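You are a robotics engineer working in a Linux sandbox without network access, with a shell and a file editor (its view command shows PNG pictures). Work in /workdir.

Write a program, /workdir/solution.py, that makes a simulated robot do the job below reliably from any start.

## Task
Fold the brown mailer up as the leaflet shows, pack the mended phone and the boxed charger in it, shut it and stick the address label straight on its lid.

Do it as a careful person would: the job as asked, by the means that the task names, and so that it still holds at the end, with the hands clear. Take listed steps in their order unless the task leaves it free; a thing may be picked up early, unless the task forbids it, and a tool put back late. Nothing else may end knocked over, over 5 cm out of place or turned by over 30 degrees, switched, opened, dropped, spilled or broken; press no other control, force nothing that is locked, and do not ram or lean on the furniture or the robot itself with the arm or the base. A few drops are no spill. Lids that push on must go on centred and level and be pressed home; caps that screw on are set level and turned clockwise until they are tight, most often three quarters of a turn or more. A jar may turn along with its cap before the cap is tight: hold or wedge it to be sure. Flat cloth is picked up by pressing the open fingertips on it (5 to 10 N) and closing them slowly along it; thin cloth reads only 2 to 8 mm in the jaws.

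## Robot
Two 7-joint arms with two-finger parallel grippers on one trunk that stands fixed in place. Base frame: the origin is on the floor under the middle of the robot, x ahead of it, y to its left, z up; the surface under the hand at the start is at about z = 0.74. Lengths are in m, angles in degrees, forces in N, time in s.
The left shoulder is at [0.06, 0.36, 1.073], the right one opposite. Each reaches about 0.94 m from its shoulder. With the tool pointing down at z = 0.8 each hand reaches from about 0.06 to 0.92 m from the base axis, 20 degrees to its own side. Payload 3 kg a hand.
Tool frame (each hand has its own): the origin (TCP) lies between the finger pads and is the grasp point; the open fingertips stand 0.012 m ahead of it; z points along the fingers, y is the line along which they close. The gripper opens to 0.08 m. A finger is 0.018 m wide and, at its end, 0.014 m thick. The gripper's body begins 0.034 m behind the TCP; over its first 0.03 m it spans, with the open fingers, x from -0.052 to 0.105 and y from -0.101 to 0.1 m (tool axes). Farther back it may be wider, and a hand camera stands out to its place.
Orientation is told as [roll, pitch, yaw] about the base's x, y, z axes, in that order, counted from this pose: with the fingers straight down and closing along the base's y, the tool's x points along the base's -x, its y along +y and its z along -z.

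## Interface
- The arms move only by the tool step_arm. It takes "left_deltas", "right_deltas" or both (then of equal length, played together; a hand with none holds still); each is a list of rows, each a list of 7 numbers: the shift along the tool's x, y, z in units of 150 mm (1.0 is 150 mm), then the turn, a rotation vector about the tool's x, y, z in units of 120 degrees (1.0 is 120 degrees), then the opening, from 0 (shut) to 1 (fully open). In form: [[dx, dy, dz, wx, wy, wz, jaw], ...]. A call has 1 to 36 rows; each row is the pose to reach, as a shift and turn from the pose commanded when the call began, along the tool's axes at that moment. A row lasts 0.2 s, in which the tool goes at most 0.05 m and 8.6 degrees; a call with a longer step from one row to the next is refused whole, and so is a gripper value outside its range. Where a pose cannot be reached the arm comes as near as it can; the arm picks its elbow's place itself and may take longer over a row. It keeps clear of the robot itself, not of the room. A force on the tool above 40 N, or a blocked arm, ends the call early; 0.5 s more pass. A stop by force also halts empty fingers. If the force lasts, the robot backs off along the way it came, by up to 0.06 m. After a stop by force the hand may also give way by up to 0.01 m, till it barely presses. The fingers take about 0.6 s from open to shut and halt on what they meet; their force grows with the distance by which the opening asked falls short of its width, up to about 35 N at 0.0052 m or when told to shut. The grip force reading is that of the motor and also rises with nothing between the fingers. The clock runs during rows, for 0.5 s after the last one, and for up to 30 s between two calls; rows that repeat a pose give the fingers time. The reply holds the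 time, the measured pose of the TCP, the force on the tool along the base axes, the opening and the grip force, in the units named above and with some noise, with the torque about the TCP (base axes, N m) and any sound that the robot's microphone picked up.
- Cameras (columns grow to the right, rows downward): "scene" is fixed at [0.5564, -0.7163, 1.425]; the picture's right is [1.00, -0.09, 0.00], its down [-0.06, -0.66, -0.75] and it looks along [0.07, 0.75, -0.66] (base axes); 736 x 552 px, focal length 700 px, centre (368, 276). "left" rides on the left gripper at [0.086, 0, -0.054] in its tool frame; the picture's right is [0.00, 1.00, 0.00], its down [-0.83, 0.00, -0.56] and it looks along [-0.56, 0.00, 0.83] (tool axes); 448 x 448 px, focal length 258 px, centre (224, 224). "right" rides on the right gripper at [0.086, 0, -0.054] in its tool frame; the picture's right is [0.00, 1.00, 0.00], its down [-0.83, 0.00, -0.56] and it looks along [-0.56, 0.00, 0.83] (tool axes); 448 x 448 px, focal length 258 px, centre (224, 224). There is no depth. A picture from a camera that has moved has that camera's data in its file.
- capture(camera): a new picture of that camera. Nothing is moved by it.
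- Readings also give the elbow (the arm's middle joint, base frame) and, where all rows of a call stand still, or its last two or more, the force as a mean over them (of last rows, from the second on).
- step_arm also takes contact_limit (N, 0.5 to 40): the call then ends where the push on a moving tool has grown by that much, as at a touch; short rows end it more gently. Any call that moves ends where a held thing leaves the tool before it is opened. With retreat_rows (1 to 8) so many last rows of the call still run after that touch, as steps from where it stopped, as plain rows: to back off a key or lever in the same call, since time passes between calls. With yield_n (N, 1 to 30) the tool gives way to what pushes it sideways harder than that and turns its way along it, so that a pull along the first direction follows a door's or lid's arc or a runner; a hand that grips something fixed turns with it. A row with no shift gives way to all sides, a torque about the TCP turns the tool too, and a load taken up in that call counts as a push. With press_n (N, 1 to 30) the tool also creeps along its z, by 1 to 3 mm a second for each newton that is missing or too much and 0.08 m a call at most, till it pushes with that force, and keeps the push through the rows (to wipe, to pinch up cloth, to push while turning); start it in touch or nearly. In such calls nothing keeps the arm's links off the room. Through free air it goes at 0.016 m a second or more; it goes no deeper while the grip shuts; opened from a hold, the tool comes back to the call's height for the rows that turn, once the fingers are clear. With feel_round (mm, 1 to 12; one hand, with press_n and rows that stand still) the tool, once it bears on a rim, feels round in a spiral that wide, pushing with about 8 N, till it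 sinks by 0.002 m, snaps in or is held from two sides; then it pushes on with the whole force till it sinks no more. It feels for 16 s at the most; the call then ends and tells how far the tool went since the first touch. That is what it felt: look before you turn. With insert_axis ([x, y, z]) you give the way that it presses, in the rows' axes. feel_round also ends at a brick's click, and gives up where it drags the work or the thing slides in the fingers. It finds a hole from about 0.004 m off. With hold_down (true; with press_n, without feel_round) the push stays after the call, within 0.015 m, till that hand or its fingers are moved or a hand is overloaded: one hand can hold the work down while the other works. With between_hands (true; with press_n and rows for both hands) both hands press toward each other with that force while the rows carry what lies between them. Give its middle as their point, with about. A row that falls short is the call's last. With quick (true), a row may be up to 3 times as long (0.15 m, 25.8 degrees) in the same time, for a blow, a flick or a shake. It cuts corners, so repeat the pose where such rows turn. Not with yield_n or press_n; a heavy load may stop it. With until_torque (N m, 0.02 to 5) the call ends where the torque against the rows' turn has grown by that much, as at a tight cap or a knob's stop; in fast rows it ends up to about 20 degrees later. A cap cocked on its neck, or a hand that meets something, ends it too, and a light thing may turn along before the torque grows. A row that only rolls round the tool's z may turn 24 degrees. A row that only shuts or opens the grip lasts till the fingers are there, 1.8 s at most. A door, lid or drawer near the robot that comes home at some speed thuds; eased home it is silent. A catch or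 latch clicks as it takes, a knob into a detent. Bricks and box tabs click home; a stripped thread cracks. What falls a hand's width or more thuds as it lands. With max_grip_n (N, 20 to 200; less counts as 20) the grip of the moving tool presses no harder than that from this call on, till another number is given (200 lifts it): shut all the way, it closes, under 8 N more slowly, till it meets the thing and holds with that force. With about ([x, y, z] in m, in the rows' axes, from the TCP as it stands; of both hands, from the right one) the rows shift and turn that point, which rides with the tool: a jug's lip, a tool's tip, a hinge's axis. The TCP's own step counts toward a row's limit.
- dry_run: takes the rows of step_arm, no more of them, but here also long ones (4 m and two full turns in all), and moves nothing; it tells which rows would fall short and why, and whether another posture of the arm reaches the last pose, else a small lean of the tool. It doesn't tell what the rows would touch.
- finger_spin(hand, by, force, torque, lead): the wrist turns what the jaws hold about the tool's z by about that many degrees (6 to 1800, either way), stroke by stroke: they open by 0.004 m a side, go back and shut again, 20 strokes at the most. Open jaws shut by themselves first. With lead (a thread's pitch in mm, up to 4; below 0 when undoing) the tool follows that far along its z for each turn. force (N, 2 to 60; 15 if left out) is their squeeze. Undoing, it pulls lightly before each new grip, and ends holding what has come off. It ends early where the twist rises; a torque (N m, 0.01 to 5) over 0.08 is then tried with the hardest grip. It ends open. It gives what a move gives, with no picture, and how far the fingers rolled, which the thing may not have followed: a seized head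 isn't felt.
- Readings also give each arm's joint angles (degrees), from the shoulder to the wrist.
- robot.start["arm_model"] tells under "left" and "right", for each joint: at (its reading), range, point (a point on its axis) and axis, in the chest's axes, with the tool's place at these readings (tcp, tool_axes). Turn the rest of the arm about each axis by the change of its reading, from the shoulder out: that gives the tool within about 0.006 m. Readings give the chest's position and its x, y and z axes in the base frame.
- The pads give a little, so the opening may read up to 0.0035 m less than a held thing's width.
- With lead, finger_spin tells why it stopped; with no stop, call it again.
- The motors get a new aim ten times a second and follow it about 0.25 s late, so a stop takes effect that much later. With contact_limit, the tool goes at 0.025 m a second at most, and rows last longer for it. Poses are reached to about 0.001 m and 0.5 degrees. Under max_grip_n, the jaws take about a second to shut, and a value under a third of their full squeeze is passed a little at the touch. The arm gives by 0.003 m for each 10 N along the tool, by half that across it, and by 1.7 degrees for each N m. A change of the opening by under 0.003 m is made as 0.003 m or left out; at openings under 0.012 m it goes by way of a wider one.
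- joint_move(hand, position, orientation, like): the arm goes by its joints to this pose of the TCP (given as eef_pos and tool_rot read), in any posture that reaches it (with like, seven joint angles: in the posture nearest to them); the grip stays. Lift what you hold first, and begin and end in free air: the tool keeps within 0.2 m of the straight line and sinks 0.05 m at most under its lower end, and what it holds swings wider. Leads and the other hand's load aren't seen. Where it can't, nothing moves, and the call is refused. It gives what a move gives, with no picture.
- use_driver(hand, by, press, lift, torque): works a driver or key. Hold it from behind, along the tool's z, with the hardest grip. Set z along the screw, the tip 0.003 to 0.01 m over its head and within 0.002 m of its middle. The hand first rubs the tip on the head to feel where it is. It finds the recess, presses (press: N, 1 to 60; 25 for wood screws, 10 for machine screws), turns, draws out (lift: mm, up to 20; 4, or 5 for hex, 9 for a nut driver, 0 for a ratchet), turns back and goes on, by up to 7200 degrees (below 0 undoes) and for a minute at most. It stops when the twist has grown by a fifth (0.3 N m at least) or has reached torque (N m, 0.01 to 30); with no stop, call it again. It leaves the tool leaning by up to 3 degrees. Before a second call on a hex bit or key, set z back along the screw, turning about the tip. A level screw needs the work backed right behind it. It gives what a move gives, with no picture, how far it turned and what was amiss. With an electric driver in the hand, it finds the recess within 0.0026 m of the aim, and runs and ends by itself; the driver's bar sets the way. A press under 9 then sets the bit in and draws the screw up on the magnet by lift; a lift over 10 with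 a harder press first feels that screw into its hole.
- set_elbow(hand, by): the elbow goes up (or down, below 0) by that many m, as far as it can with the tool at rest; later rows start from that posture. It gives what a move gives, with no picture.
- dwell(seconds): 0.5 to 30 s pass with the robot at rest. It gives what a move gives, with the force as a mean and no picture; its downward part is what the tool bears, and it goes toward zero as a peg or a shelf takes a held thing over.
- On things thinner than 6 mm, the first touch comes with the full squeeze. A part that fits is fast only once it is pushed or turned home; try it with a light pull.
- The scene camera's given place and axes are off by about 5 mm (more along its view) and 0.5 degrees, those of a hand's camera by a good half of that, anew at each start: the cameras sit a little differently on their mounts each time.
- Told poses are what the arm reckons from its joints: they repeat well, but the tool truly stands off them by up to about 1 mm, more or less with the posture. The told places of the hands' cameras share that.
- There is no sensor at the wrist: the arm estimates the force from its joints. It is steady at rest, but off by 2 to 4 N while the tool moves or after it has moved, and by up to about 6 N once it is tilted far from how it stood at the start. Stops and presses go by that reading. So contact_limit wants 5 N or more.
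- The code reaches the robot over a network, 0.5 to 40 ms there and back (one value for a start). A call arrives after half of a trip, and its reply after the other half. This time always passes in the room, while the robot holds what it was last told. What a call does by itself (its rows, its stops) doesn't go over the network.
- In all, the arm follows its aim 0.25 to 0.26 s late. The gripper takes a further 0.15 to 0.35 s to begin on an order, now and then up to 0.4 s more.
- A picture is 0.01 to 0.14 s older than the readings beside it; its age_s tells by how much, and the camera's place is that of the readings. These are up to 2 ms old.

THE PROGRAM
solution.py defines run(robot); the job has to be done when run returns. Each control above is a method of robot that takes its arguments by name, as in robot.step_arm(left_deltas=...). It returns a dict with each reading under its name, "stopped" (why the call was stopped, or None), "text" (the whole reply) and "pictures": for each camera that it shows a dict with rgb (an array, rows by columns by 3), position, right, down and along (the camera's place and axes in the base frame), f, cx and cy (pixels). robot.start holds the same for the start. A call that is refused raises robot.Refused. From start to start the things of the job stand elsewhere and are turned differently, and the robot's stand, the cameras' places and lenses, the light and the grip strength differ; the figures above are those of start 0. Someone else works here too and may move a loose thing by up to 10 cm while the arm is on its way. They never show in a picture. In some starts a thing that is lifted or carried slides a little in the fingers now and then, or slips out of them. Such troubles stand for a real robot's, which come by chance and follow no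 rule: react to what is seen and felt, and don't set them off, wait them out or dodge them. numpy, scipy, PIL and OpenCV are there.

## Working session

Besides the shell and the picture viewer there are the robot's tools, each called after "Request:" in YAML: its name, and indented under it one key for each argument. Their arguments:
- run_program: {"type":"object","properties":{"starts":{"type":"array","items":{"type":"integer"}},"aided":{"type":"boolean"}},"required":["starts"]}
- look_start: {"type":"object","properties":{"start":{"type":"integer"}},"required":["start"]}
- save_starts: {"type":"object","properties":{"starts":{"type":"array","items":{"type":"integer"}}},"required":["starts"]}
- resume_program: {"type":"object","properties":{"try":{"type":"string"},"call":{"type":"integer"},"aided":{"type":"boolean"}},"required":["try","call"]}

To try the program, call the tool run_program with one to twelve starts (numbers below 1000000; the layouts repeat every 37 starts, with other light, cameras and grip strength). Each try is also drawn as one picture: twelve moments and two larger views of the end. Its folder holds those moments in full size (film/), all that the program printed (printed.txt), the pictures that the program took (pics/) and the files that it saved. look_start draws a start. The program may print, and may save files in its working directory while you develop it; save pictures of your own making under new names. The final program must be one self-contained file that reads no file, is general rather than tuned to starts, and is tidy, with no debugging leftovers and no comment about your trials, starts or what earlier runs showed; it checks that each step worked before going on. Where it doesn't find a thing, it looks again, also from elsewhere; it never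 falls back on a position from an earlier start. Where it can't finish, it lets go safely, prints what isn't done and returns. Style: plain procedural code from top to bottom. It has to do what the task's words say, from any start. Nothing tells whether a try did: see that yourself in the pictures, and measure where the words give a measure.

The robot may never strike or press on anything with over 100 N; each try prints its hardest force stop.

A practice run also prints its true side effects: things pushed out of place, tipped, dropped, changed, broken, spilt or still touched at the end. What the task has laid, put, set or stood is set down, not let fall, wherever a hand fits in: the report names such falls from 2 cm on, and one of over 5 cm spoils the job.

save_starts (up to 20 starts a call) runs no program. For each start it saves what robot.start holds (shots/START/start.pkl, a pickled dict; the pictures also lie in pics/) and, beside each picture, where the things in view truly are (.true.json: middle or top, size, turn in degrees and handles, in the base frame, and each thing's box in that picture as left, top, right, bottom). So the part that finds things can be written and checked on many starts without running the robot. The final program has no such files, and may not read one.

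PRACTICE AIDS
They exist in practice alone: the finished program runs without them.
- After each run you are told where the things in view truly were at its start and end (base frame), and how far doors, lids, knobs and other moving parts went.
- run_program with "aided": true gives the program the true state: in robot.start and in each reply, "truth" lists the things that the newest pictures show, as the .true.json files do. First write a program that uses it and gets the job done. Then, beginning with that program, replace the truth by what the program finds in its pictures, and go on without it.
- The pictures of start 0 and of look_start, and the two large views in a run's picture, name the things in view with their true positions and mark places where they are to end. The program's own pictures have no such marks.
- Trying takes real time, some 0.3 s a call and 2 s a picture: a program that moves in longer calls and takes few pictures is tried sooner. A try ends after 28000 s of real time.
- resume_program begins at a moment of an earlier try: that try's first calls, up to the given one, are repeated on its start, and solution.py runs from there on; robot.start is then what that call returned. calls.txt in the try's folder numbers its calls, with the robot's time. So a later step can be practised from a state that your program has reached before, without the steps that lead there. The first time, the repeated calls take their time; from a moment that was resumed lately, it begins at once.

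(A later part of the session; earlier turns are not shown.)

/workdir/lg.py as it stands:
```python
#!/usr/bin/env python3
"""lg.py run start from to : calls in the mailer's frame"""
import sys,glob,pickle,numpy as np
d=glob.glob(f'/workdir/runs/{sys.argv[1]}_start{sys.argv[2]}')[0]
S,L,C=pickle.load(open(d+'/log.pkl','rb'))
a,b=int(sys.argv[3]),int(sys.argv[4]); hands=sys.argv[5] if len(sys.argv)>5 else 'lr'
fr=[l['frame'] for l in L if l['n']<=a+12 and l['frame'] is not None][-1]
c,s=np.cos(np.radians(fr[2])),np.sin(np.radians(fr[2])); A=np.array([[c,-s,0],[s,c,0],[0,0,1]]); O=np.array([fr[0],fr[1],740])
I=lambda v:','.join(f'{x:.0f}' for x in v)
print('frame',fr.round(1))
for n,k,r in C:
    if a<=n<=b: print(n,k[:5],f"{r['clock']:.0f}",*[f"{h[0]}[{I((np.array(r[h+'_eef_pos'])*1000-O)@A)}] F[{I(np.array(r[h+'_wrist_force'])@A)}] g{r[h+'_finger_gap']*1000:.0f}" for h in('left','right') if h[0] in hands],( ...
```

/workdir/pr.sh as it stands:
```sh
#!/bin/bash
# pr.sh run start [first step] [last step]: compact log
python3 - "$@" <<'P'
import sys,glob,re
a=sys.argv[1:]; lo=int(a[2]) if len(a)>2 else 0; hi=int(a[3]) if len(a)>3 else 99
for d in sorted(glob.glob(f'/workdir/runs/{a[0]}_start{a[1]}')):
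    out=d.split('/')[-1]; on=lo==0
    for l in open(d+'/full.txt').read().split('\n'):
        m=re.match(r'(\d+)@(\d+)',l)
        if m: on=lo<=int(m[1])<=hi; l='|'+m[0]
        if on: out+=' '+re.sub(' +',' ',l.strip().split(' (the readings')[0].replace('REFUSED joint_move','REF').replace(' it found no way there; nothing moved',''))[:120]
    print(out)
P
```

View /workdir/view/a.png

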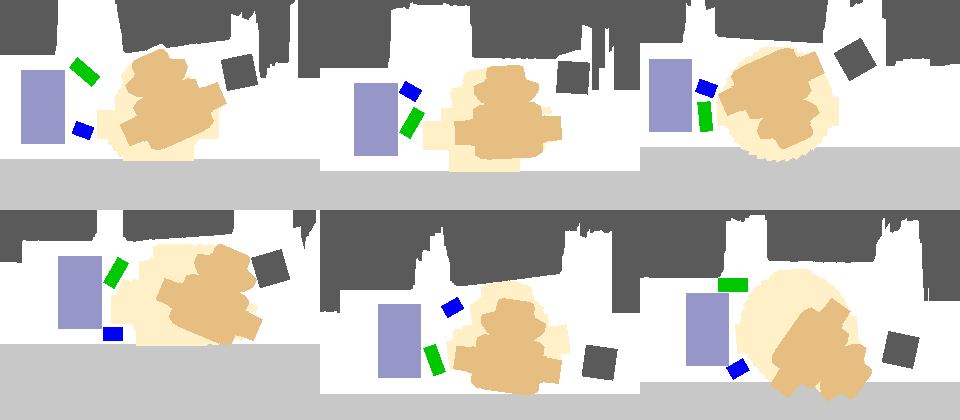

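Request:
run_program:
  starts: [0,2,7,11,19,28]
  aided: true

```text
start 0: the program ran to its end; ended at 587 s after 349 calls; force stops 1, the hardest at 40 N; side effects: parcel back is still touched; parcel left dust is still touched; parcel left back ear is still touched; parcel right side is still touched; parcel right inner is still touched; parcel left inner is still touched; picture: runs/059_start0/film.png
truly, at the start (base frame, m): brown mailer middle [0.581, -0.056, 0.741], turned -66.0 degrees; mended phone middle [0.752, 0.208, 0.748], turned 139.0 degrees; brown mailer inside top [0.584, -0.055, 0.743], turned -66.0 degrees; boxed charger middle [0.518, 0.295, 0.749], turned -17.0 degrees; address label middle [0.704, -0.329, 0.815], turned -78.0 degrees; brown mailer right wall top middle [0.642, -0.196, 0.741], turned to -0.0 degrees (shut 90.0, open 0.0); brown mailer right inner wall middle [0.655, -0.224, 0.741], turned to -0.0 degrees (shut 90.0, open 0.0); brown mailer right outer wall middle [0.629, -0.166, 0.741], turned to -0.0 degrees (shut 90.0, open 0.0); brown mailer right front ear middle [0.553, -0.189, 0.741], turned to -0.0 degrees (shut 90.0, open 0.0); label feeder middle [0.748, -0.32, 0.777], turned -78.0 degrees; brown mailer right back ear middle [0.697, -0.125, 0.741], turned to 0.0 degrees (shut 90.0, open 0.0); brown mailer front wall middle [0.507, -0.089, 0.741], turned to 0.0 degrees (shut 90.0, open 0.0); brown mailer right lid wing middle [0.767, -0.084, 0.741], turned to 0.0 degrees (shut 90.0, open 0.0); brown mailer back wall middle [0.655, -0.024, 0.741], turned to -0.0 degrees (shut 90.0, open 0.0); brown mailer left inner wall middle [0.506, 0.112, 0.741], turned to -0.0 degrees (shut 90.0,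 open 0.0); display module middle [0.51, 0.42, 0.754], turned 90.0 degrees
truly, at the end (base frame, m): brown mailer middle [0.521, -0.026, 0.773], turned -57.0 degrees; mended phone middle [0.754, 0.3, 0.748], turned 140.0 degrees; boxed charger middle [0.522, 0.311, 0.749], turned -20.0 degrees; address label middle [0.704, -0.33, 0.815], turned -78.0 degrees; brown mailer right front ear middle [0.562, -0.102, 0.812], turned to 94.0 degrees (shut 90.0, open 0.0); brown mailer left lid wing middle [0.591, 0.14, 0.742], turned to -1.0 degrees (shut 90.0, open 0.0); brown mailer right outer wall middle [0.592, -0.111, 0.79], turned to 48.5 degrees (shut 90.0, open 0.0); brown mailer right inner wall middle [0.61, -0.096, 0.821], turned to 95.2 degrees (shut 90.0, open 0.0); brown mailer left back ear middle [0.523, 0.098, 0.758], turned to 46.8 degrees (shut 90.0, open 0.0); brown mailer front wall middle [0.502, -0.039, 0.827], turned to 90.8 degrees (shut 90.0, open 0.0); brown mailer right wall top middle [0.616, -0.121, 0.81], turned to 11.8 degrees (shut 90.0, open 0.0); brown mailer left outer wall middle [0.456, 0.075, 0.773], turned to -0.2 degrees (shut 90.0, open 0.0); brown mailer left wall top middle [0.438, 0.102, 0.773], turned to -3.0 degrees (shut 90.0, open 0.0); brown mailer back wall middle [0.58, 0.012, 0.742], turned to 37.3 degrees (shut 90.0, open 0.0); brown mailer lid middle [0.646, 0.055, 0.742], turned to 0.4 degrees (shut 90.0, open 0.0); brown mailer left inner wall middle [0.419, 0.127, 0.771], turned to -2.2 degrees (shut 90.0, open 0.0)
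truly, parts that move: brown mailer right wall top turns from 90 (shut) to 0 (open) degrees: -0 at the start, -0 to 25.3 on the way, 11.8 at the end; brown mailer right inner wall turns from 90 (shut) to 0 (open) degrees: -0 at the start, -0 to 155 on the way, 95.2 at the end; brown mailer right outer wall turns from 90 (shut) to 0 (open) degrees: -0 at the start, -0.3 to 89.8 on the way, 48.5 at the end; brown mailer right front ear turns from 90 (shut) to 0 (open) degrees: -0 at the start, -78.8 to 172 on the way, 94 at the end; brown mailer right back ear turns from 90 (shut) to 0 (open) degrees: 0 at the start, 0 to 172 on the way, 87.9 at the end; brown mailer front wall turns from 90 (shut) to 0 (open) degrees: 0 at the start, 0 to 163.7 on the way, 90.8 at the end; brown mailer right lid wing turns from 90 (shut) to 0 (open) degrees: 0 at the start, 0 to 0.7 on the way, 0.5 at the end; brown mailer back wall turns from 90 (shut) to 0 (open) degrees: -0 at the start, -0.2 to 70.6 on the way, 37.3 at the end
[9@218] Could not raise the back wall: back wall rests at 24 degrees
[9@244] Could not raise the back wall: back wall rests at 31 degrees
[12@343]   STOP@343 l tcp[-140,17,16] F[-4,-0,5] q[-48,70,65,131,-123,59,101]
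[12@343]   STOP@343 r tcp[100,-6,78] F[8,-1,4] q[-52,75,68,126,-71,34,55]
[12@346] Could not lock the right side: stopped in row 12 (right hand): the force on the tool passed its limit at 40 N
[12@347]    T rfea=94 rowa=48 riwa=95 lbea=47 fwa=91 rwto=12 lwto=-3 bwa=37 liwa=-2
[12@349] Not done: lock the right side
[12@349] real 583 s

start 2: the program ran to its end; ended at 663 s after 402 calls; force stops 1, the hardest at 40 N; side effects: parcel right roll is still touched; parcel left inner is still touched; picture: runs/059_start2/film.png
truly, at the start (base frame, m): brown mailer middle [0.515, -0.114, 0.741], turned -87.0 degrees; mended phone middle [0.464, 0.164, 0.748], turned -140.0 degrees; brown mailer inside top [0.519, -0.114, 0.743], turned -87.0 degrees; boxed charger middle [0.675, 0.098, 0.749], turned -34.0 degrees; address label middle [0.684, -0.37, 0.815], turned -94.0 degrees; brown mailer right inner wall middle [0.524, -0.298, 0.741], turned to -0.0 degrees (shut 90.0, open 0.0); brown mailer right wall top middle [0.522, -0.266, 0.741], turned to -0.0 degrees (shut 90.0, open 0.0); brown mailer right outer wall middle [0.521, -0.234, 0.741], turned to -0.0 degrees (shut 90.0, open 0.0); label feeder middle [0.729, -0.374, 0.777], turned -94.0 degrees; brown mailer right back ear middle [0.599, -0.22, 0.741], turned to 0.0 degrees (shut 90.0, open 0.0); keypad middle [0.615, 0.37, 0.756], turned -90.0 degrees; brown mailer right front ear middle [0.441, -0.228, 0.741], turned to -0.0 degrees (shut 90.0, open 0.0); brown mailer right lid wing middle [0.68, -0.207, 0.741], turned to 0.0 degrees (shut 90.0, open 0.0); brown mailer left lid wing middle [0.67, -0.006, 0.741], turned to 0.0 degrees (shut 90.0, open 0.0); brown mailer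 left inner wall middle [0.507, 0.07, 0.741], turned to -0.0 degrees (shut 90.0, open 0.0); brown mailer left back ear middle [0.589, -0.001, 0.741], turned to 0.0 degrees (shut 90.0, open 0.0)
truly, at the end (base frame, m): brown mailer middle [0.496, -0.014, 0.742], turned -88.0 degrees; brown mailer left wall top middle [0.492, 0.138, 0.742], turned to 11.0 degrees (shut 90.0, open 0.0); brown mailer left inner wall middle [0.492, 0.135, 0.77], turned to 91.4 degrees (shut 90.0, open 0.0); brown mailer right wall top middle [0.498, -0.102, 0.8], turned to 89.0 degrees (shut 90.0, open 0.0); brown mailer right front ear middle [0.469, -0.103, 0.77], turned to 89.4 degrees (shut 90.0, open 0.0); brown mailer right outer wall middle [0.498, -0.105, 0.771], turned to 89.5 degrees (shut 90.0, open 0.0); brown mailer left outer wall middle [0.493, 0.106, 0.742], turned to -0.3 degrees (shut 90.0, open 0.0); brown mailer right inner wall middle [0.498, -0.098, 0.771], turned to 90.2 degrees (shut 90.0, open 0.0); brown mailer right lid wing middle [0.554, -0.113, 0.85], turned to -1.4 degrees (shut 90.0, open 0.0); brown mailer left front ear middle [0.464, 0.071, 0.77], turned to 93.6 degrees (shut 90.0, open 0.0); brown mailer front wall middle [0.444, -0.016, 0.77], turned to 88.8 degrees (shut 90.0, open 0.0); brown mailer lid middle [0.551, -0.013, 0.85], turned to -1.1 degrees (shut 90.0, open 0.0); brown mailer back wall middle [0.548, -0.013, 0.771], turned to 88.4 degrees (shut 90.0, open 0.0); label feeder middle [0.729, -0.374, 0.777], turned -94.0 degrees; leaflet middle [0.909, -0.186, 0.873], turned -91.0 degrees
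truly, parts that move: brown mailer right inner wall turns from 90 (shut) to 0 (open) degrees: -0 at the start, -0 to 154.9 on the way, 90.2 at the end; brown mailer right wall top turns from 90 (shut) to 0 (open) degrees: -0 at the start, -0 to 91.2 on the way, 89 at the end; brown mailer right outer wall turns from 90 (shut) to 0 (open) degrees: -0 at the start, -0.3 to 90.5 on the way, 89.5 at the end; brown mailer right back ear turns from 90 (shut) to 0 (open) degrees: 0 at the start, 0 to 172 on the way, 89.4 at the end; brown mailer right front ear turns from 90 (shut) to 0 (open) degrees: -0 at the start, -78.8 to 172 on the way, 89.4 at the end; brown mailer right lid wing turns from 90 (shut) to 0 (open) degrees: 0 at the start, -1.4 to 0.9 on the way, -1.4 at the end; brown mailer left lid wing turns from 90 (shut) to 0 (open) degrees: 0 at the start, 0 to 1.2 on the way, 0.9 at the end; brown mailer left inner wall turns from 90 (shut) to 0 (open) degrees: -0 at the start, -0 to 154.7 on the way, 91.4 at the end
[9@218] Could not raise the back wall: back wall rests at 27 degrees
[9@244] Could not raise the back wall: back wall rests at 33 degrees
[14@396]   STOP@396 l tcp[-182,-29,16] F[-2,0,2] q[-48,56,62,140,-101,48,4]
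[14@396]   STOP@396 r tcp[132,-25,74] F[-2,2,3] q[-53,50,70,144,-105,44,96]
[14@399] Could not raise the left outer wall: stopped in row 2 (left hand): the force on the tool passed its limit at 40 N
[14@400]    T lwto=11 liwa=91 rwto=89 rfea=89 rowa=90 riwa=90 lfea=94 fwa=89 bwa=88
[14@402] Not done: raise the left outer wall
[14@402] real 656 s

start 7: the program ran to its end; ended at 467 s after 271 calls; force stops 1, the hardest at 40 N; side effects: none; picture: runs/059_start7/film.png
truly, at the start (base frame, m): brown mailer middle [0.705, 0.112, 0.741], turned 114.0 degrees; mended phone middle [0.573, 0.376, 0.748], turned 95.0 degrees; brown mailer inside top [0.701, 0.111, 0.743], turned 114.0 degrees; boxed charger middle [0.523, 0.278, 0.749], turned 163.0 degrees; address label middle [0.763, -0.244, 0.815], turned -61.0 degrees; brown mailer left lid wing middle [0.6, -0.044, 0.741], turned to 0.0 degrees (shut 90.0, open 0.0); brown mailer left back ear middle [0.677, -0.02, 0.741], turned to 0.0 degrees (shut 90.0, open 0.0); brown mailer tuck flap middle [0.49, 0.017, 0.741], turned to -0.0 degrees (shut 90.0, open 0.0); brown mailer lid middle [0.559, 0.048, 0.741], turned to -0.0 degrees (shut 90.0, open 0.0); brown mailer back wall middle [0.631, 0.08, 0.741], turned to -0.0 degrees (shut 90.0, open 0.0); label feeder middle [0.803, -0.222, 0.777], turned -61.0 degrees; brown mailer left wall top middle [0.767, -0.027, 0.741], turned to -0.0 degrees (shut 90.0, open 0.0); brown mailer left inner wall middle [0.779, -0.056, 0.741], turned to -0.0 degrees (shut 90.0, open 0.0); brown mailer left outer wall middle [0.753, 0.003, 0.741], turned to -0.0 degrees (shut 90.0, open 0.0); display module middle [0.56, 0.47, 0.754], turned 90.0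 degrees; earpiece middle [0.635, 0.47, 0.754], turned -90.0 degrees
truly, at the end (base frame, m): brown mailer middle [0.603, 0.086, 0.742], turned -83.0 degrees; mended phone middle [0.573, 0.376, 0.748], turned 95.0 degrees; brown mailer inside top [0.607, 0.086, 0.743], turned -83.0 degrees; boxed charger middle [0.683, 0.37, 0.749], turned 160.0 degrees; address label middle [0.763, -0.244, 0.815], turned -61.0 degrees; brown mailer right front ear middle [0.582, -0.003, 0.771], turned to 94.3 degrees (shut 90.0, open 0.0); brown mailer left back ear middle [0.655, 0.182, 0.775], turned to 88.1 degrees (shut 90.0, open 0.0); brown mailer left front ear middle [0.56, 0.167, 0.771], turned to 94.5 degrees (shut 90.0, open 0.0); brown mailer left lid wing middle [0.733, 0.204, 0.797], turned to 0.6 degrees (shut 90.0, open 0.0); brown mailer right back ear middle [0.677, 0.007, 0.775], turned to 88.0 degrees (shut 90.0, open 0.0); brown mailer left wall top middle [0.583, 0.237, 0.742], turned to 0.5 degrees (shut 90.0, open 0.0); brown mailer left outer wall middle [0.588, 0.205, 0.742], turned to 0.0 degrees (shut 90.0, open 0.0); brown mailer right outer wall middle [0.618, -0.033, 0.742], turned to -0.0 degrees (shut 90.0, open 0.0); brown mailer left inner wall middle [0.579, 0.268, 0.742], turned to -0.0 degrees (shut 90.0, open 0.0); brown mailer right wall top middle [0.623, -0.065, 0.742], turned to 1.2 degrees (shut 90.0, open 0.0); brown mailer right lid wing middle [0.759, 0.005, 0.797], turned to 1.1 degrees (shut 90.0, open 0.0)
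truly, parts that move: brown mailer left lid wing turns from 90 (shut) to 0 (open) degrees: 0 at the start, 0 to 0.7 on the way, 0.6 at the end; brown mailer left back ear turns from 90 (shut) to 0 (open) degrees: 0 at the start, 0 to 172 on the way, 88.1 at the end; brown mailer tuck flap turns from 90 (shut) to 0 (open) degrees: -0 at the start, -0 to 0.1 on the way, 0.1 at the end; brown mailer lid turns from 90 (shut) to 0 (open) degrees: -0 at the start, -0.2 to 0.6 on the way, -0.2 at the end; brown mailer back wall turns from 90 (shut) to 0 (open) degrees: -0 at the start, -0.2 to 68 on the way, 31 at the end; brown mailer left wall top turns from 90 (shut) to 0 (open) degrees: -0 at the start, -0 to 0.7 on the way, 0.5 at the end; brown mailer left inner wall turns from 90 (shut) to 0 (open) degrees: -0 at the start, -0 to -0 on the way, -0 at the end; brown mailer left outer wall turns from 90 (shut) to 0 (open) degrees: -0 at the start, -0.1 to 0.2 on the way, 0 at the end
[6@150]   STOP@150 l tcp[-43,125,18] F[-2,1,4] q[-27,70,51,91,-43,39,-57]
[6@150]   STOP@150 r tcp[28,-18,28] F[2,-6,8] q[-9,70,59,94,-70,60,-16]
[6@153] Could not fold the front wall: stopped in row 34 (right hand): the force on the tool passed its limit at 40 N
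[9@242] Could not raise the back wall: back wall rests at 24 degrees
[9@268] Could not raise the back wall: back wall rests at 31 degrees
[9@269]    T rfea=94 lbea=88 lfea=94 rbea=88
[9@271] Not done: raise the back wall
[9@271] real 497 s

start 11: the program ran to its end; ended at 425 s after 239 calls; force stops 1, the hardest at 40 N; side effects: none; picture: runs/059_start11/film.png
truly, at the start (base frame, m): brown mailer middle [0.641, -0.198, 0.741], turned -113.0 degrees; mended phone middle [0.615, 0.157, 0.748], turned 120.0 degrees; brown mailer inside top [0.644, -0.199, 0.743], turned -113.0 degrees; boxed charger middle [0.805, 0.063, 0.749], turned -88.0 degrees; address label middle [0.761, -0.457, 0.815], turned -76.0 degrees; brown mailer right inner wall middle [0.568, -0.367, 0.741], turned to -0.0 degrees (shut 90.0, open 0.0); brown mailer right wall top middle [0.581, -0.338, 0.741], turned to -0.0 degrees (shut 90.0, open 0.0); brown mailer right outer wall middle [0.593, -0.308, 0.741], turned to -0.0 degrees (shut 90.0, open 0.0); brown mailer right front ear middle [0.525, -0.268, 0.741], turned to -0.0 degrees (shut 90.0, open 0.0); brown mailer right back ear middle [0.67, -0.33, 0.741], turned to 0.0 degrees (shut 90.0, open 0.0); brown mailer front wall middle [0.567, -0.166, 0.741], turned to 0.0 degrees (shut 90.0, open 0.0); brown mailer right lid wing middle [0.748, -0.353, 0.741], turned to 0.0 degrees (shut 90.0, open 0.0); brown mailer left front ear middle [0.611, -0.065, 0.741], turned to -0.0 degrees (shut 90.0, open 0.0); brown mailer back wall middle [0.715, -0.229, 0.741], turned to -0.0 degrees (shut 90.0, open 0.0); label feeder middle [0.804, -0.446, 0.777], turned -76.0 degrees; display module middle [0.61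, 0.27, 0.754], turned 90.0 degrees
truly, at the end (base frame, m): brown mailer middle [0.653, -0.031, 0.743], turned -88.0 degrees; mended phone middle [0.534, 0.192, 0.748], turned 1.0 degrees; brown mailer inside top [0.657, -0.031, 0.744], turned -88.0 degrees; boxed charger middle [0.793, 0.179, 0.749], turned -160.0 degrees; brown mailer right front ear middle [0.624, -0.118, 0.773], turned to 94.3 degrees (shut 90.0, open 0.0); brown mailer right wall top middle [0.658, -0.183, 0.743], turned to 1.2 degrees (shut 90.0, open 0.0); brown mailer right outer wall middle [0.657, -0.151, 0.743], turned to -0.0 degrees (shut 90.0, open 0.0); brown mailer right back ear middle [0.735, -0.117, 0.764], turned to 87.6 degrees (shut 90.0, open 0.0); brown mailer right inner wall middle [0.659, -0.215, 0.743], turned to -0.0 degrees (shut 90.0, open 0.0); brown mailer left back ear middle [0.729, 0.06, 0.764], turned to 87.8 degrees (shut 90.0, open 0.0); brown mailer left front ear middle [0.619, 0.053, 0.773], turned to 95.5 degrees (shut 90.0, open 0.0); brown mailer front wall middle [0.599, -0.033, 0.773], turned to 84.4 degrees (shut 90.0, open 0.0); brown mailer left outer wall middle [0.649, 0.089, 0.743], turned to 0.3 degrees (shut 90.0, open 0.0); brown mailer left wall top middle [0.648, 0.121, 0.743], turned to 0.5 degrees (shut 90.0, open 0.0); brown mailer left lid wing middle [0.809, 0.075, 0.742], turned to 0.8 degrees (shut 90.0, open 0.0); brown mailer back wall middle [0.733, -0.028, 0.742], turned to 1.5 degrees (shut 90.0, open 0.0)
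truly, parts that move: brown mailer right inner wall turns from 90 (shut) to 0 (open) degrees: -0 at the start, -0 to -0 on the way, -0 at the end; brown mailer right wall top turns from 90 (shut) to 0 (open) degrees: -0 at the start, -0 to 1.2 on the way, 1.2 at the end; brown mailer right outer wall turns from 90 (shut) to 0 (open) degrees: -0 at the start, -0.1 to 0.4 on the way, -0 at the end; brown mailer right front ear turns from 90 (shut) to 0 (open) degrees: -0 at the start, -78.8 to 172 on the way, 94.3 at the end; brown mailer right back ear turns from 90 (shut) to 0 (open) degrees: 0 at the start, 0 to 172 on the way, 87.6 at the end; brown mailer front wall turns from 90 (shut) to 0 (open) degrees: 0 at the start, 0 to 163.7 on the way, 84.4 at the end; brown mailer right lid wing turns from 90 (shut) to 0 (open) degrees: 0 at the start, 0 to 1.1 on the way, 1 at the end; brown mailer left front ear turns from 90 (shut) to 0 (open) degrees: -0 at the start, -78.8 to 172 on the way, 95.5 at the end
[0@20]   NOT FOUND charger [805.  63. -88.] 0.43
[6@154]   STOP@154 l tcp[-41,122,18] F[0,-1,4] q[2,71,34,65,-15,43,-66]
[6@154]   STOP@154 r tcp[29,-19,38] F[1,-2,8] q[-24,68,61,101,-71,59,-25]
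[6@157] Could not fold the front wall: stopped in row 13 (left hand): the force on the tool passed its limit at 40 N
[9@232]   @232 left hand out of reach, approached as far as the arm can: row 9 (row 9: the arm is stretched; short by 0.019 m and 7.0 degrees)
[9@232] Could not raise the back wall: a pose is out of reach
[9@235]   @235 left hand out of reach, approached as far as the arm can: row 10 (row 10: the arm is stretched; short by 0.005 m and 0.0 degrees)
[9@235] The left hand did not come clear: a pose is out of reach
[9@236]   @236 left hand out of reach, approached as far as the arm can: row 1 (row 1: the arm is stretched; short by 0.021 m and 0.0 degrees)
[9@236] Could not raise the back wall: a pose is out of reach
[9@237]    T rfea=94 rbea=88 lbea=88 lfea=96 fwa=84
[9@239] Not done: raise the back wall
[9@239] real 443 s

start 19: the program ran to its end; ended at 561 s after 336 calls; force stops 1, the hardest at 47 N; side effects: parcel left back ear is still touched; parcel right inner is still touched; picture: runs/059_start19/film.png
truly, at the start (base frame, m): brown mailer middle [0.419, -0.113, 0.741], turned -98.0 degrees; mended phone middle [0.437, 0.142, 0.748], turned -76.0 degrees; brown mailer inside top [0.423, -0.114, 0.743], turned -98.0 degrees; boxed charger middle [0.646, 0.107, 0.749], turned 30.0 degrees; address label middle [0.384, -0.476, 0.815], turned -97.0 degrees; brown mailer right inner wall middle [0.394, -0.296, 0.741], turned to -0.0 degrees (shut 90.0, open 0.0); label feeder middle [0.429, -0.482, 0.777], turned -97.0 degrees; brown mailer right wall top middle [0.398, -0.264, 0.741], turned to -0.0 degrees (shut 90.0, open 0.0); brown mailer right back ear middle [0.482, -0.233, 0.741], turned to 0.0 degrees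 (shut 90.0, open 0.0); brown mailer right outer wall middle [0.402, -0.232, 0.741], turned to -0.0 degrees (shut 90.0, open 0.0); brown mailer right lid wing middle [0.563, -0.235, 0.741], turned to 0.0 degrees (shut 90.0, open 0.0); brown mailer right front ear middle [0.325, -0.212, 0.741], turned to -0.0 degrees (shut 90.0, open 0.0); brown mailer back wall middle [0.499, -0.124, 0.741], turned to -0.0 degrees (shut 90.0, open 0.0); brown mailer lid middle [0.577, -0.135, 0.741], turned to -0.0 degrees (shut 90.0, open 0.0); brown mailer left inner wall middle [0.443, 0.069, 0.741], turned to 0.0 degrees (shut 90.0, open 0.0); brown mailer left back ear middle [0.512, -0.015, 0.741], turned to 0.0 degrees (shut 90.0, open 0.0)
truly, at the end (base frame, m): brown mailer middle [0.468, -0.172, 0.741], turned -63.0 degrees; brown mailer inside top [0.471, -0.17, 0.743], turned -63.0 degrees; boxed charger middle [0.646, 0.107, 0.749], turned 30.0 degrees; address label middle [0.384, -0.476, 0.815], turned -97.0 degrees; brown mailer right inner wall middle [0.519, -0.271, 0.792], turned to 109.8 degrees (shut 90.0, open 0.0); brown mailer left back ear middle [0.488, -0.038, 0.741], turned to -0.1 degrees (shut 90.0, open 0.0); brown mailer right front ear middle [0.481, -0.262, 0.77], turned to 91.7 degrees (shut 90.0, open 0.0); brown mailer right wall top middle [0.53, -0.294, 0.782], turned to 14.2 degrees (shut 90.0, open 0.0); brown mailer right outer wall middle [0.519, -0.272, 0.76], turned to 40.4 degrees (shut 90.0, open 0.0); brown mailer left lid wing middle [0.564, -0.009, 0.742], turned to 1.0 degrees (shut 90.0, open 0.0); brown mailer left inner wall middle [0.384, -0.008, 0.742], turned to -0.4 degrees (shut 90.0, open 0.0); brown mailer left wall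 top middle [0.398, -0.036, 0.742], turned to -0.5 degrees (shut 90.0, open 0.0); brown mailer right back ear middle [0.578, -0.214, 0.764], turned to 87.8 degrees (shut 90.0, open 0.0); brown mailer left outer wall middle [0.413, -0.065, 0.742], turned to 0.5 degrees (shut 90.0, open 0.0); brown mailer front wall middle [0.421, -0.196, 0.77], turned to 88.6 degrees (shut 90.0, open 0.0); brown mailer back wall middle [0.539, -0.135, 0.741], turned to 0.0 degrees (shut 90.0, open 0.0)
truly, parts that move: brown mailer right inner wall turns from 90 (shut) to 0 (open) degrees: -0 at the start, -0 to 154.9 on the way, 109.8 at the end; brown mailer right wall top turns from 90 (shut) to 0 (open) degrees: -0 at the start, -0 to 25.3 on the way, 14.2 at the end; brown mailer right back ear turns from 90 (shut) to 0 (open) degrees: 0 at the start, 0 to 172 on the way, 87.8 at the end; brown mailer right outer wall turns from 90 (shut) to 0 (open) degrees: -0 at the start, -0.3 to 90.9 on the way, 40.4 at the end; brown mailer right lid wing turns from 90 (shut) to 0 (open) degrees: 0 at the start, 0 to 0.7 on the way, 0.6 at the end; brown mailer right front ear turns from 90 (shut) to 0 (open) degrees: -0 at the start, -78.8 to 172 on the way, 91.7 at the end; brown mailer back wall turns from 90 (shut) to 0 (open) degrees: -0 at the start, -0.2 to 72.3 on the way, 0 at the end; brown mailer lid turns from 90 (shut) to 0 (open) degrees: -0 at the start, -0.1 to 0.5 on the way, 0.3 at the end
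[9@205] Could not raise the back wall: back wall rests at 25 degrees
[9@231] Could not raise the back wall: back wall rests at 31 degrees
[12@330]   STOP@330 l tcp[-134,15,17] F[0,-2,6] q[-30,76,69,130,-120,76,119]
[12@330]   STOP@330 r tcp[136,-11,90] F[5,-1,4] q[-80,78,74,138,-65,50,31]
[12@333] Could not lock the right side: stopped in row 5 (right hand): the force on the tool passed its limit at 47 N
[12@334]    T riwa=110 rfea=92 rwto=14 rowa=40 rbea=88 fwa=89
[12@336] Not done: lock the right side
[12@336] real 588 s

start 28: the program ran to its end; ended at 649 s after 385 calls; force stops 0; side effects: none; picture: runs/059_start28/film.png
truly, at the start (base frame, m): brown mailer middle [0.487, -0.043, 0.741], turned 145.0 degrees; mended phone middle [0.451, 0.185, 0.748], turned 45.0 degrees; brown mailer inside top [0.484, -0.046, 0.743], turned 145.0 degrees; boxed charger middle [0.723, 0.081, 0.749], turned -137.0 degrees; address label middle [0.436, -0.397, 0.815], turned -102.0 degrees; label feeder middle [0.48, -0.406, 0.777], turned -102.0 degrees; brown mailer left lid wing middle [0.476, -0.231, 0.741], turned to 0.0 degrees (shut 90.0, open 0.0); brown mailer right front ear middle [0.443, 0.085, 0.741], turned to -0.0 degrees (shut 90.0, open 0.0); brown mailer front wall middle [0.533, 0.023, 0.741], turned to 0.0 degrees (shut 90.0, open 0.0); earpiece middle [0.535, 0.32, 0.754], turned -90.0 degrees; brown mailer left back ear middle [0.531, -0.171, 0.741], turned to 0.0 degrees (shut 90.0, open 0.0); display module middle [0.46, 0.32, 0.754], turned 90.0 degrees; brown mailer right outer wall middle [0.389, 0.027, 0.741], turned to -0.0 degrees (shut 90.0, open 0.0); keypad middle [0.615, 0.32, 0.756], turned -90.0 degrees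; brown mailer tuck flap middle [0.351, -0.234, 0.741], turned to -0.0 degrees (shut 90.0, open 0.0); brown mailer right wall top middle [0.362, 0.045, 0.741], turned to -0.0 degrees (shut 90.0, open 0.0)
truly, at the end (base frame, m): brown mailer middle [0.522, 0.016, 0.756], turned -90.0 degrees; mended phone middle [0.738, 0.264, 0.748], turned 0.0 degrees; brown mailer inside top [0.526, 0.016, 0.756], turned -90.0 degrees; boxed charger middle [0.787, 0.173, 0.749], turned -150.0 degrees; address label middle [0.436, -0.397, 0.815], turned -102.0 degrees; keypad middle [0.615, 0.32, 0.756], turned -90.0 degrees; earpiece middle [0.535, 0.32, 0.754], turned -90.0 degrees; label feeder middle [0.48, -0.406, 0.777], turned -102.0 degrees; parts rest middle [0.56, 0.365, 0.746], turned -90.0 degrees; front shell middle [0.635, 0.412, 0.75], turned -90.0 degrees; brown mailer left inner wall middle [0.521, 0.199, 0.756], turned to -0.3 degrees (shut 90.0, open 0.0); display module middle [0.46, 0.32, 0.754], turned 90.0 degrees; brown mailer right wall top middle [0.538, -0.072, 0.812], turned to 90.3 degrees (shut 90.0, open 0.0); brown mailer left wall top middle [0.522, 0.168, 0.756], turned to -0.6 degrees (shut 90.0, open 0.0); main board middle [0.48, 0.415, 0.754], turned -90.0 degrees; brown mailer left front ear middle [0.501, 0.101, 0.791], turned to 93.6 degrees (shut 90.0, open 0.0)
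truly, parts that move: brown mailer left lid wing turns from 90 (shut) to 0 (open) degrees: 0 at the start, 0 to 2 on the way, 1.2 at the end; brown mailer right front ear turns from 90 (shut) to 0 (open) degrees: -0 at the start, -78.8 to 172 on the way, 89.4 at the end; brown mailer front wall turns from 90 (shut) to 0 (open) degrees: 0 at the start, 0 to 163.6 on the way, 88.7 at the end; brown mailer left back ear turns from 90 (shut) to 0 (open) degrees: 0 at the start, 0 to 172 on the way, 25.4 at the end; brown mailer right outer wall turns from 90 (shut) to 0 (open) degrees: -0 at the start, -0.3 to 91.2 on the way, 89.5 at the end; brown mailer tuck flap turns from 90 (shut) to 0 (open) degrees: -0 at the start, -0 to -0 on the way, -0 at the end; brown mailer right wall top turns from 90 (shut) to 0 (open) degrees: -0 at the start, -0 to 91.5 on the way, 90.3 at the end; brown mailer lid turns from 90 (shut) to 0 (open) degrees: -0 at the start, -0.3 to 0.3 on the way, -0.2 at the end
[9@231] Could not raise the back wall: back wall rests at 24 degrees
[9@257] Could not raise the back wall: back wall rests at 32 degrees
[12@359]   STOP@359 l tcp[-135,18,18] F[3,-1,-0] q[-48,69,64,132,-124,55,98]
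[12@359]   STOP@359 r tcp[82,-12,50] F[-2,1,-0] q[-37,62,64,124,-74,44,74]
[12@382] Could not lock the right side: the mailer is not seen
[12@383]    T rwto=90 lfea=94
[12@385] Not done: lock the right side
[12@385] real 663 s
```

```bash
cd /workdir && ./pr.sh 059 2 9 9; ./pr.sh 058 '*' 9 9; ./pr.sh 057 '*' 9 9; ./lg.py 059 2 192 220; ls runs/059_start2/film; grep -n "" runs/059_start2/calls.txt | sed -n '205,212p' | cut -c1-200
```

```text
059_start2 |9@198 v ERR[-5. -0.5 -0.1] tilt27 Could not raise the back wall: back wall rests at 27 degrees v ERR[-4.8 -0.7 -0.1] tilt27 c bwa=26 Could not raise the back wall: back wall rests at 33 degrees c bwa=33
058_start0 |9@194 v ERR[9.4 1.8 0.2] tilt26 fwa=76(86) lfea=90 Could not raise the back wall: back wall rests at -4 degrees v ERR[7. 2. 0.3] tilt26 fwa=76(141) c ERR[13. 2. 0.3] LOST fwa=76(141) bwa=26(-3)
058_start11
058_start19
058_start2 |9@218 Could not raise the back wall: back wall rests at 33 degrees T rfea=93 lfea=93 rbea=88 lbea=88 Not done: raise the back wall, fold the right inner wall, raise the right outer wall, lock the right side, fold the left real 351 s
058_start28
058_start7 |9@207 c ERR[-0.2 1.6 -0.3] v ERR[-1.5 1.3 -0.1] Could not raise the back wall: back wall rests at 30 degrees v ERR[-1.3 1.3 -0.1] c ERR[-0.5 1.7 0.1] fwa=75 bwa=30 v ERR[-0.7 1.3 0.4] lfea=88
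frame [496.8 -21.6 271.1]
192 step_ 323 l[-56,-31,160] F[-2,-2,-2] g60 r[60,-56,152] F[-0,-1,-2] g40 
193 joint 325 l[-139,-10,292] F[-1,-1,1] g60 r[60,-56,153] F[-0,-0,-1] g40 
194 step_ 326 l[-140,-9,292] F[-0,-1,1] g80 r[60,-56,153] F[-0,-0,-1] g40 
195 joint 327 l[-140,-9,292] F[0,-0,1] g80 r[139,-15,293] F[-2,-0,-2] g40 
196 step_ 329 l[-140,-9,292] F[0,-0,1] g80 r[139,-15,291] F[-2,-0,-1] g80 
199 joint 330 l[-140,-9,292] F[-0,-0,2] g80 r[136,0,160] F[0,1,0] g80 
200 step_ 333 l[-140,-9,292] F[-0,-0,2] g80 r[136,-0,24] F[0,0,2] g72 
201 step_ 335 l[-140,-9,292] F[-0,-0,2] g80 r[137,-0,18] F[2,1,1] g72 stopped in row 11 (right hand)
202 step_ 337 l[-140,-9,292] F[-0,-0,2] g80 r[137,-0,17] F[4,-3,24] g72 
204 joint 339 l[-87,86,159] F[0,-4,0] g80 r[137,-0,17] F[3,-2,22] g72 
205 step_ 341 l[-88,86,38] F[-0,-3,-1] g30 r[137,-0,17] F[4,-2,21] g72 
206 step_ 342 l[-88,86,38] F[-1,-3,-1] g3 r[137,-0,17] F[4,-2,21] g72 
207 step_ 350 l[-91,21,48] F[-10,0,21] g3 r[136,-1,17] F[4,-4,23] g72 
208 step_ 352 l[-89,50,52] F[-1,-4,2] g3 r[137,-0,17] F[3,-4,23] g72 
209 step_ 354 l[-89,50,52] F[1,-1,0] g24 r[137,-0,17] F[3,-3,23] g72 
210 step_ 355 l[-88,51,102] F[-1,0,0] g24 r[137,-0,17] F[2,-3,23] g72 
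211 step_ 356 l[-88,51,201] F[-2,-1,-2] g24 r[137,-0,17] F[3,-3,22] g72 
212 step_ 357 l[-88,51,200] F[-1,-1,0] g24 r[137,-0,192] F[1,1,-2] g72 
213 joint 359 l[-141,-10,292] F[-1,-1,1] g24 r[137,-0,191] F[0,1,-0] g72 
214 step_ 360 l[-139,-9,292] F[0,-1,1] g80 r[137,-0,191] F[0,1,-0] g72 
215 joint 362 l[-139,-9,292] F[-0,-1,1] g80 r[139,-15,292] F[-1,1,-2] g72 
216 step_ 363 l[-139,-9,292] F[-0,-1,0] g80 r[138,-16,292] F[-1,1,-1] g80 
219 step_ 368 l[-139,-9,292] F[-0,-1,0] g80 r[138,-15,337] F[-2,-0,-3] g80 
220 step_ 370 l[-139,-9,337] F[0,-1,-0] g80 r[138,-15,337] F[-2,-0,-3] g80 
00_0s.png
01_25s.png
02_78s.png
03_101s.png
04_139s.png
05_177s.png
06_247s.png
07_307s.png
08_379s.png
09_472s.png
10_649s.png
11_663s.png
205:205 341.1 s step_arm
206:206 342.4 s step_arm
207:207 349.9 s step_arm
208:208 352.0 s step_arm
209:209 353.8 s step_arm
210:210 354.7 s step_arm
211:211 355.8 s step_arm
212:212 357.3 s step_armTraceback (most recent call last):
  File "<stdin>", line 5, in <module>
FileNotFoundError: [Errno 2] No such file or directory: '/workdir/runs/057_start0/full.txt'
```

```bash
cd /workdir && cat dev/play.py; sed -n 1,60p dev/sim.py | cut -c1-220; ls dev/states
```

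```text
import sys,time; sys.path.insert(0,'/workdir/dev')
import sim
for f in ('core','dbg','x','fold','lid'): exec(compile(open(f'/workdir/dev/{f}.py').read(),f,'exec'))
STRICT=False
def begin(st=None,**kw):
    r=sim.Robot(st,**kw); start(r); true_frame(); return r
EARS={"front wall":(87,87),**{f"{a} {b} ear":(90,90 if b=="back" else 95) for a in("left","right") for b in("front","back")}}
HALF={"front wall":89,"back wall":89,**{f"right {b}":90 for b in("front ear","back ear","outer wall","wall top","inner wall")}}
BOX={**HALF,**{f"left {b}":90 for b in("front ear","back ear","outer wall","wall top","inner wall")}}
exec(sys.argv[1])
"""Rough replica (floating hands) with the robot's API, for designing paths."""
import numpy as np, mujoco, cv2, pickle, os
from scipy.spatial.transform import Rotation as Rot
from scipy.spatial import ConvexHull
R0 = np.diag([-1., 1., -1.])
def rect(x0, x1, y0, y1): return [(x0, y0), (x1, y0), (x1, y1), (x0, y1)]
PAN = {'base': (None, None, None, 0, [rect(-82, 82, -51.5, 51.5)] + [[(s * x, y) for x, y in r] for s in (1, -1) for r in (rect(82, 87, 11, 51.5), rect(82, 87, -51.5, -11), rect(87, 91, -51.5, 51.5))]),
       'front wall': ('base', (0, -51.5), (-1, 0, 0), 175, [rect(-87.5, -10, -109.5, -51.5), rect(10, 87.5, -109.5, -51.5), rect(-10, 10, -100, -51.5)]),
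       'back wall': ('base', (0, 51.5), (1, 0, 0), 175, [rect(-87.5, 87.5, 51.5, 109.4)]),
       'lid': ('back wall', (0, 109.4), (1, 0, 0), 159, [rect(-79.5, 79.5, 109.4, 209.1)]),
       'tuck flap': ('lid', (0, 209.1), (1, 0, 0), 149, [[(-74.5, 209.1), (74.5, 209.1), (74.5, 239), (68.6, 253), (54.5, 259), (-54.5, 259), (-68.6, 253), (-74.5, 239)]])}
for s, n in ((1, 'right'), (-1, 'left')):
    m = lambda P, t=1: [[(s * x, t * y) for x, y in P]]
    ear = [(87.5, 54), (135, 54), (135, 90), (110, 106), (87.5, 107)]
    PAN[n + ' front ear'] = ('front wall', (s * 87.5, -54), (0, -s, 0), 53, m(ear, -1))
    PAN[n + ' back ear'] = ('back wall', (s * 87.5, 54), (0, -s, 0), 53, m(ear))
    PAN[n + ' outer wall'] = ('base', (s * 91, 0), (0, -s, 0), 103, m(rect(91, 149, -52, 52)))
    PAN[n + ' wall top'] = (n + ' outer wall', (s * 149, 0), (0, -s, 0), 100, m(rect(149, 155.6, -48, 48)))
    PAN[n + ' inner wall'] = (n + ' wall top', (s * 155.6, 0), (0, -s, 0), 96, m([(155.6, -48), (211.5, -45.5), (211.5, 45.5), (155.6, 48)]) + m(rect(211.5, 214, -8, 8)))
    PAN[n + ' lid wing'] = ('lid', (s * 79.5, 111), (0, -s, 0), 91, m([(79.5, 111), (100, 120), (117, 138), (128, 153), (128, 183), (79.5, 202)]))
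def box(x0, x1, y0, y1, z0, z1): return [(x, y, z) for x in (x0, x1) for y in (y0, y1) for z in (z0, z1)]
def cyl(r, z0, z1, cx=0, cy=0): return [(cx + r * np.cos(a), cy + r * np.sin(a), z) for a in np.arange(12) * np.pi / 6 for z in (z0, z1)]
CAM = [tuple(np.array([86, 0, -54]) + Rot.from_euler('y', -34, degrees=True).apply(p)) for p in box(-18, 18, -18, 18, -24, 4)]
HAND = {'body': box(-19, 19, -97, 97, -34, -36) + box(-26, 26, -101, 101, -42, -60) + box(-31, 31, -85, 85, -70, -100) + box(-20, 20, -102, 102, -60, -100),
        'sensor': box(-52, -30, -18, 18, -80, -40), 'camera': CAM, 'stalk': [(x, y, z + d) for x, z in ((28, -98), (90, -66)) for y in (-6, 6) for d in (-6, 6)],
        'link7': cyl(44, -100, -250), 'knob': box(-20, 20, 0, 90, -112, -150)}
FING = {'pad': box(-9, 9, 0, 13, -7, 12), 'slant': [(x, y, z) for x in (-9, 9) for y, z in ((6, -7), (13, -7), (15, -23), (24, -23))], 'mount': box(-10, 10, 10, 24, -34, -23)}
def build(mu_t, mu_c, mu_f):
    assets, S = [], {}
    def geom(name, pts, o=(0, 0, 0), extra=''):
        P = (np.array(pts, float) - o) / 1000; S[name] = P
        lo, hi = P.min(0), P.max(0)
        if len(P) == 8 and all(len(np.unique(P[:, i].round(6))) == 2 for i in range(3)):
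            S[name] = P - (lo + hi) / 2
            return f'<geom name="{name}" type="box" pos="{" ".join(map(str, (lo + hi) / 2))}" size="{" ".join(map(str, (hi - lo) / 2))}" {extra}/>'
        assets.append(f'<mesh name="{name}" vertex="{" ".join(map(str, P.ravel()))}"/>')
        return f'<geom name="{name}" type="mesh" mesh="{name}" {extra}/>'
    def panel(n, po):
        par, piv, ax, L, polys = PAN[n]; o = np.array([*(piv or (0, 0)), 1.5])
        x = f'<body name="{n}" pos="{" ".join(map(str, (o - po) / 1000))}">'
        x += '<freejoint name="mailer"/>' if par is None else f'<joint name="{n}" axis="{" ".join(map(str, ax))}" stiffness="{.4 * L / 175}" damping="{.004 * L / 175}" armature="2e-5" range="-100 172" frictionloss="{.003
        for i, p in enumerate(polys): x += geom(f'{n}#{i}', [(a, b, z) for a, b in p for z in (0, 3)], o, f'density="170" friction="{mu_c}"')
        return x + ''.join(panel(k, o) for k in PAN if PAN[k][0] == n) + '</body>'
    w = panel('base', np.zeros(3))
    for h, ct in (('left', 2), ('right', 4)):
        e = f'contype="{ct}" conaffinity="{7 - ct}" density="1" '
        w += f'<body name="{h}" gravcomp="1"><freejoint name="{h}"/><inertial pos="0 0 0" mass="3" diaginertia=".03 .03 .03"/>' + ''.join(geom(f'{h[0].upper()}.{k}', v, extra=e + 'friction=".6"') for k, v in HAND.items()
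        for s in (1, -1):
            w += f'<body name="{h}{s}" gravcomp="1"><joint name="{h}{s}" type="slide" axis="0 {s} 0" range="0 .04" damping="150"/><inertial pos="0 0 0" mass=".1" diaginertia="1e-4 1e-4 1e-4"/>'
            w += ''.join(geom(f'{h[0].upper()}.{k}{"+" if s > 0 else "-"}', [(x, s * y, z) for x, y, z in v], extra=e + f'friction="{mu_f}"') for k, v in FING.items()) + '</body>'
        w += '</body>'
    for n, sz, ms in (('mended phone', (25, 59, 8.5), .1), ('boxed charger', (26, 37, 9.5), .05)):
        w += f'<body name="{n}"><freejoint name="{n}"/>' + geom(n, box(-sz[0], sz[0], -sz[1], sz[1], -sz[2], sz[2]), extra=f'mass="{ms}" friction=".5"') + '</body>'
    xml = f'''<mujoco><option timestep=".001" integrator="implicitfast" cone="elliptic" impratio="10"/><default><geom solref=".003 1" solimp=".98 .995 .001"/></default><asset>{"".join(assets)}</asset>
    <worldbody><geom name="table" type="box" pos=".925 0 .69" size=".5 1 .05" friction="{mu_t}" priority="1"/>{w}</worldbody>
    <equality>{"".join(f'<joint joint1="{h}1" joint2="{h}-1" solref=".004 1"/>' for h in ("left", "right"))}</equality></mujoco>'''
    return mujoco.MjModel.from_xml_string(xml)
class Refused(Exception): pass
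class Robot:
    Refused = Refused
creased.pkl
guided.pkl
packed.pkl
up.pkl
up2.pkl
up3.pkl
```

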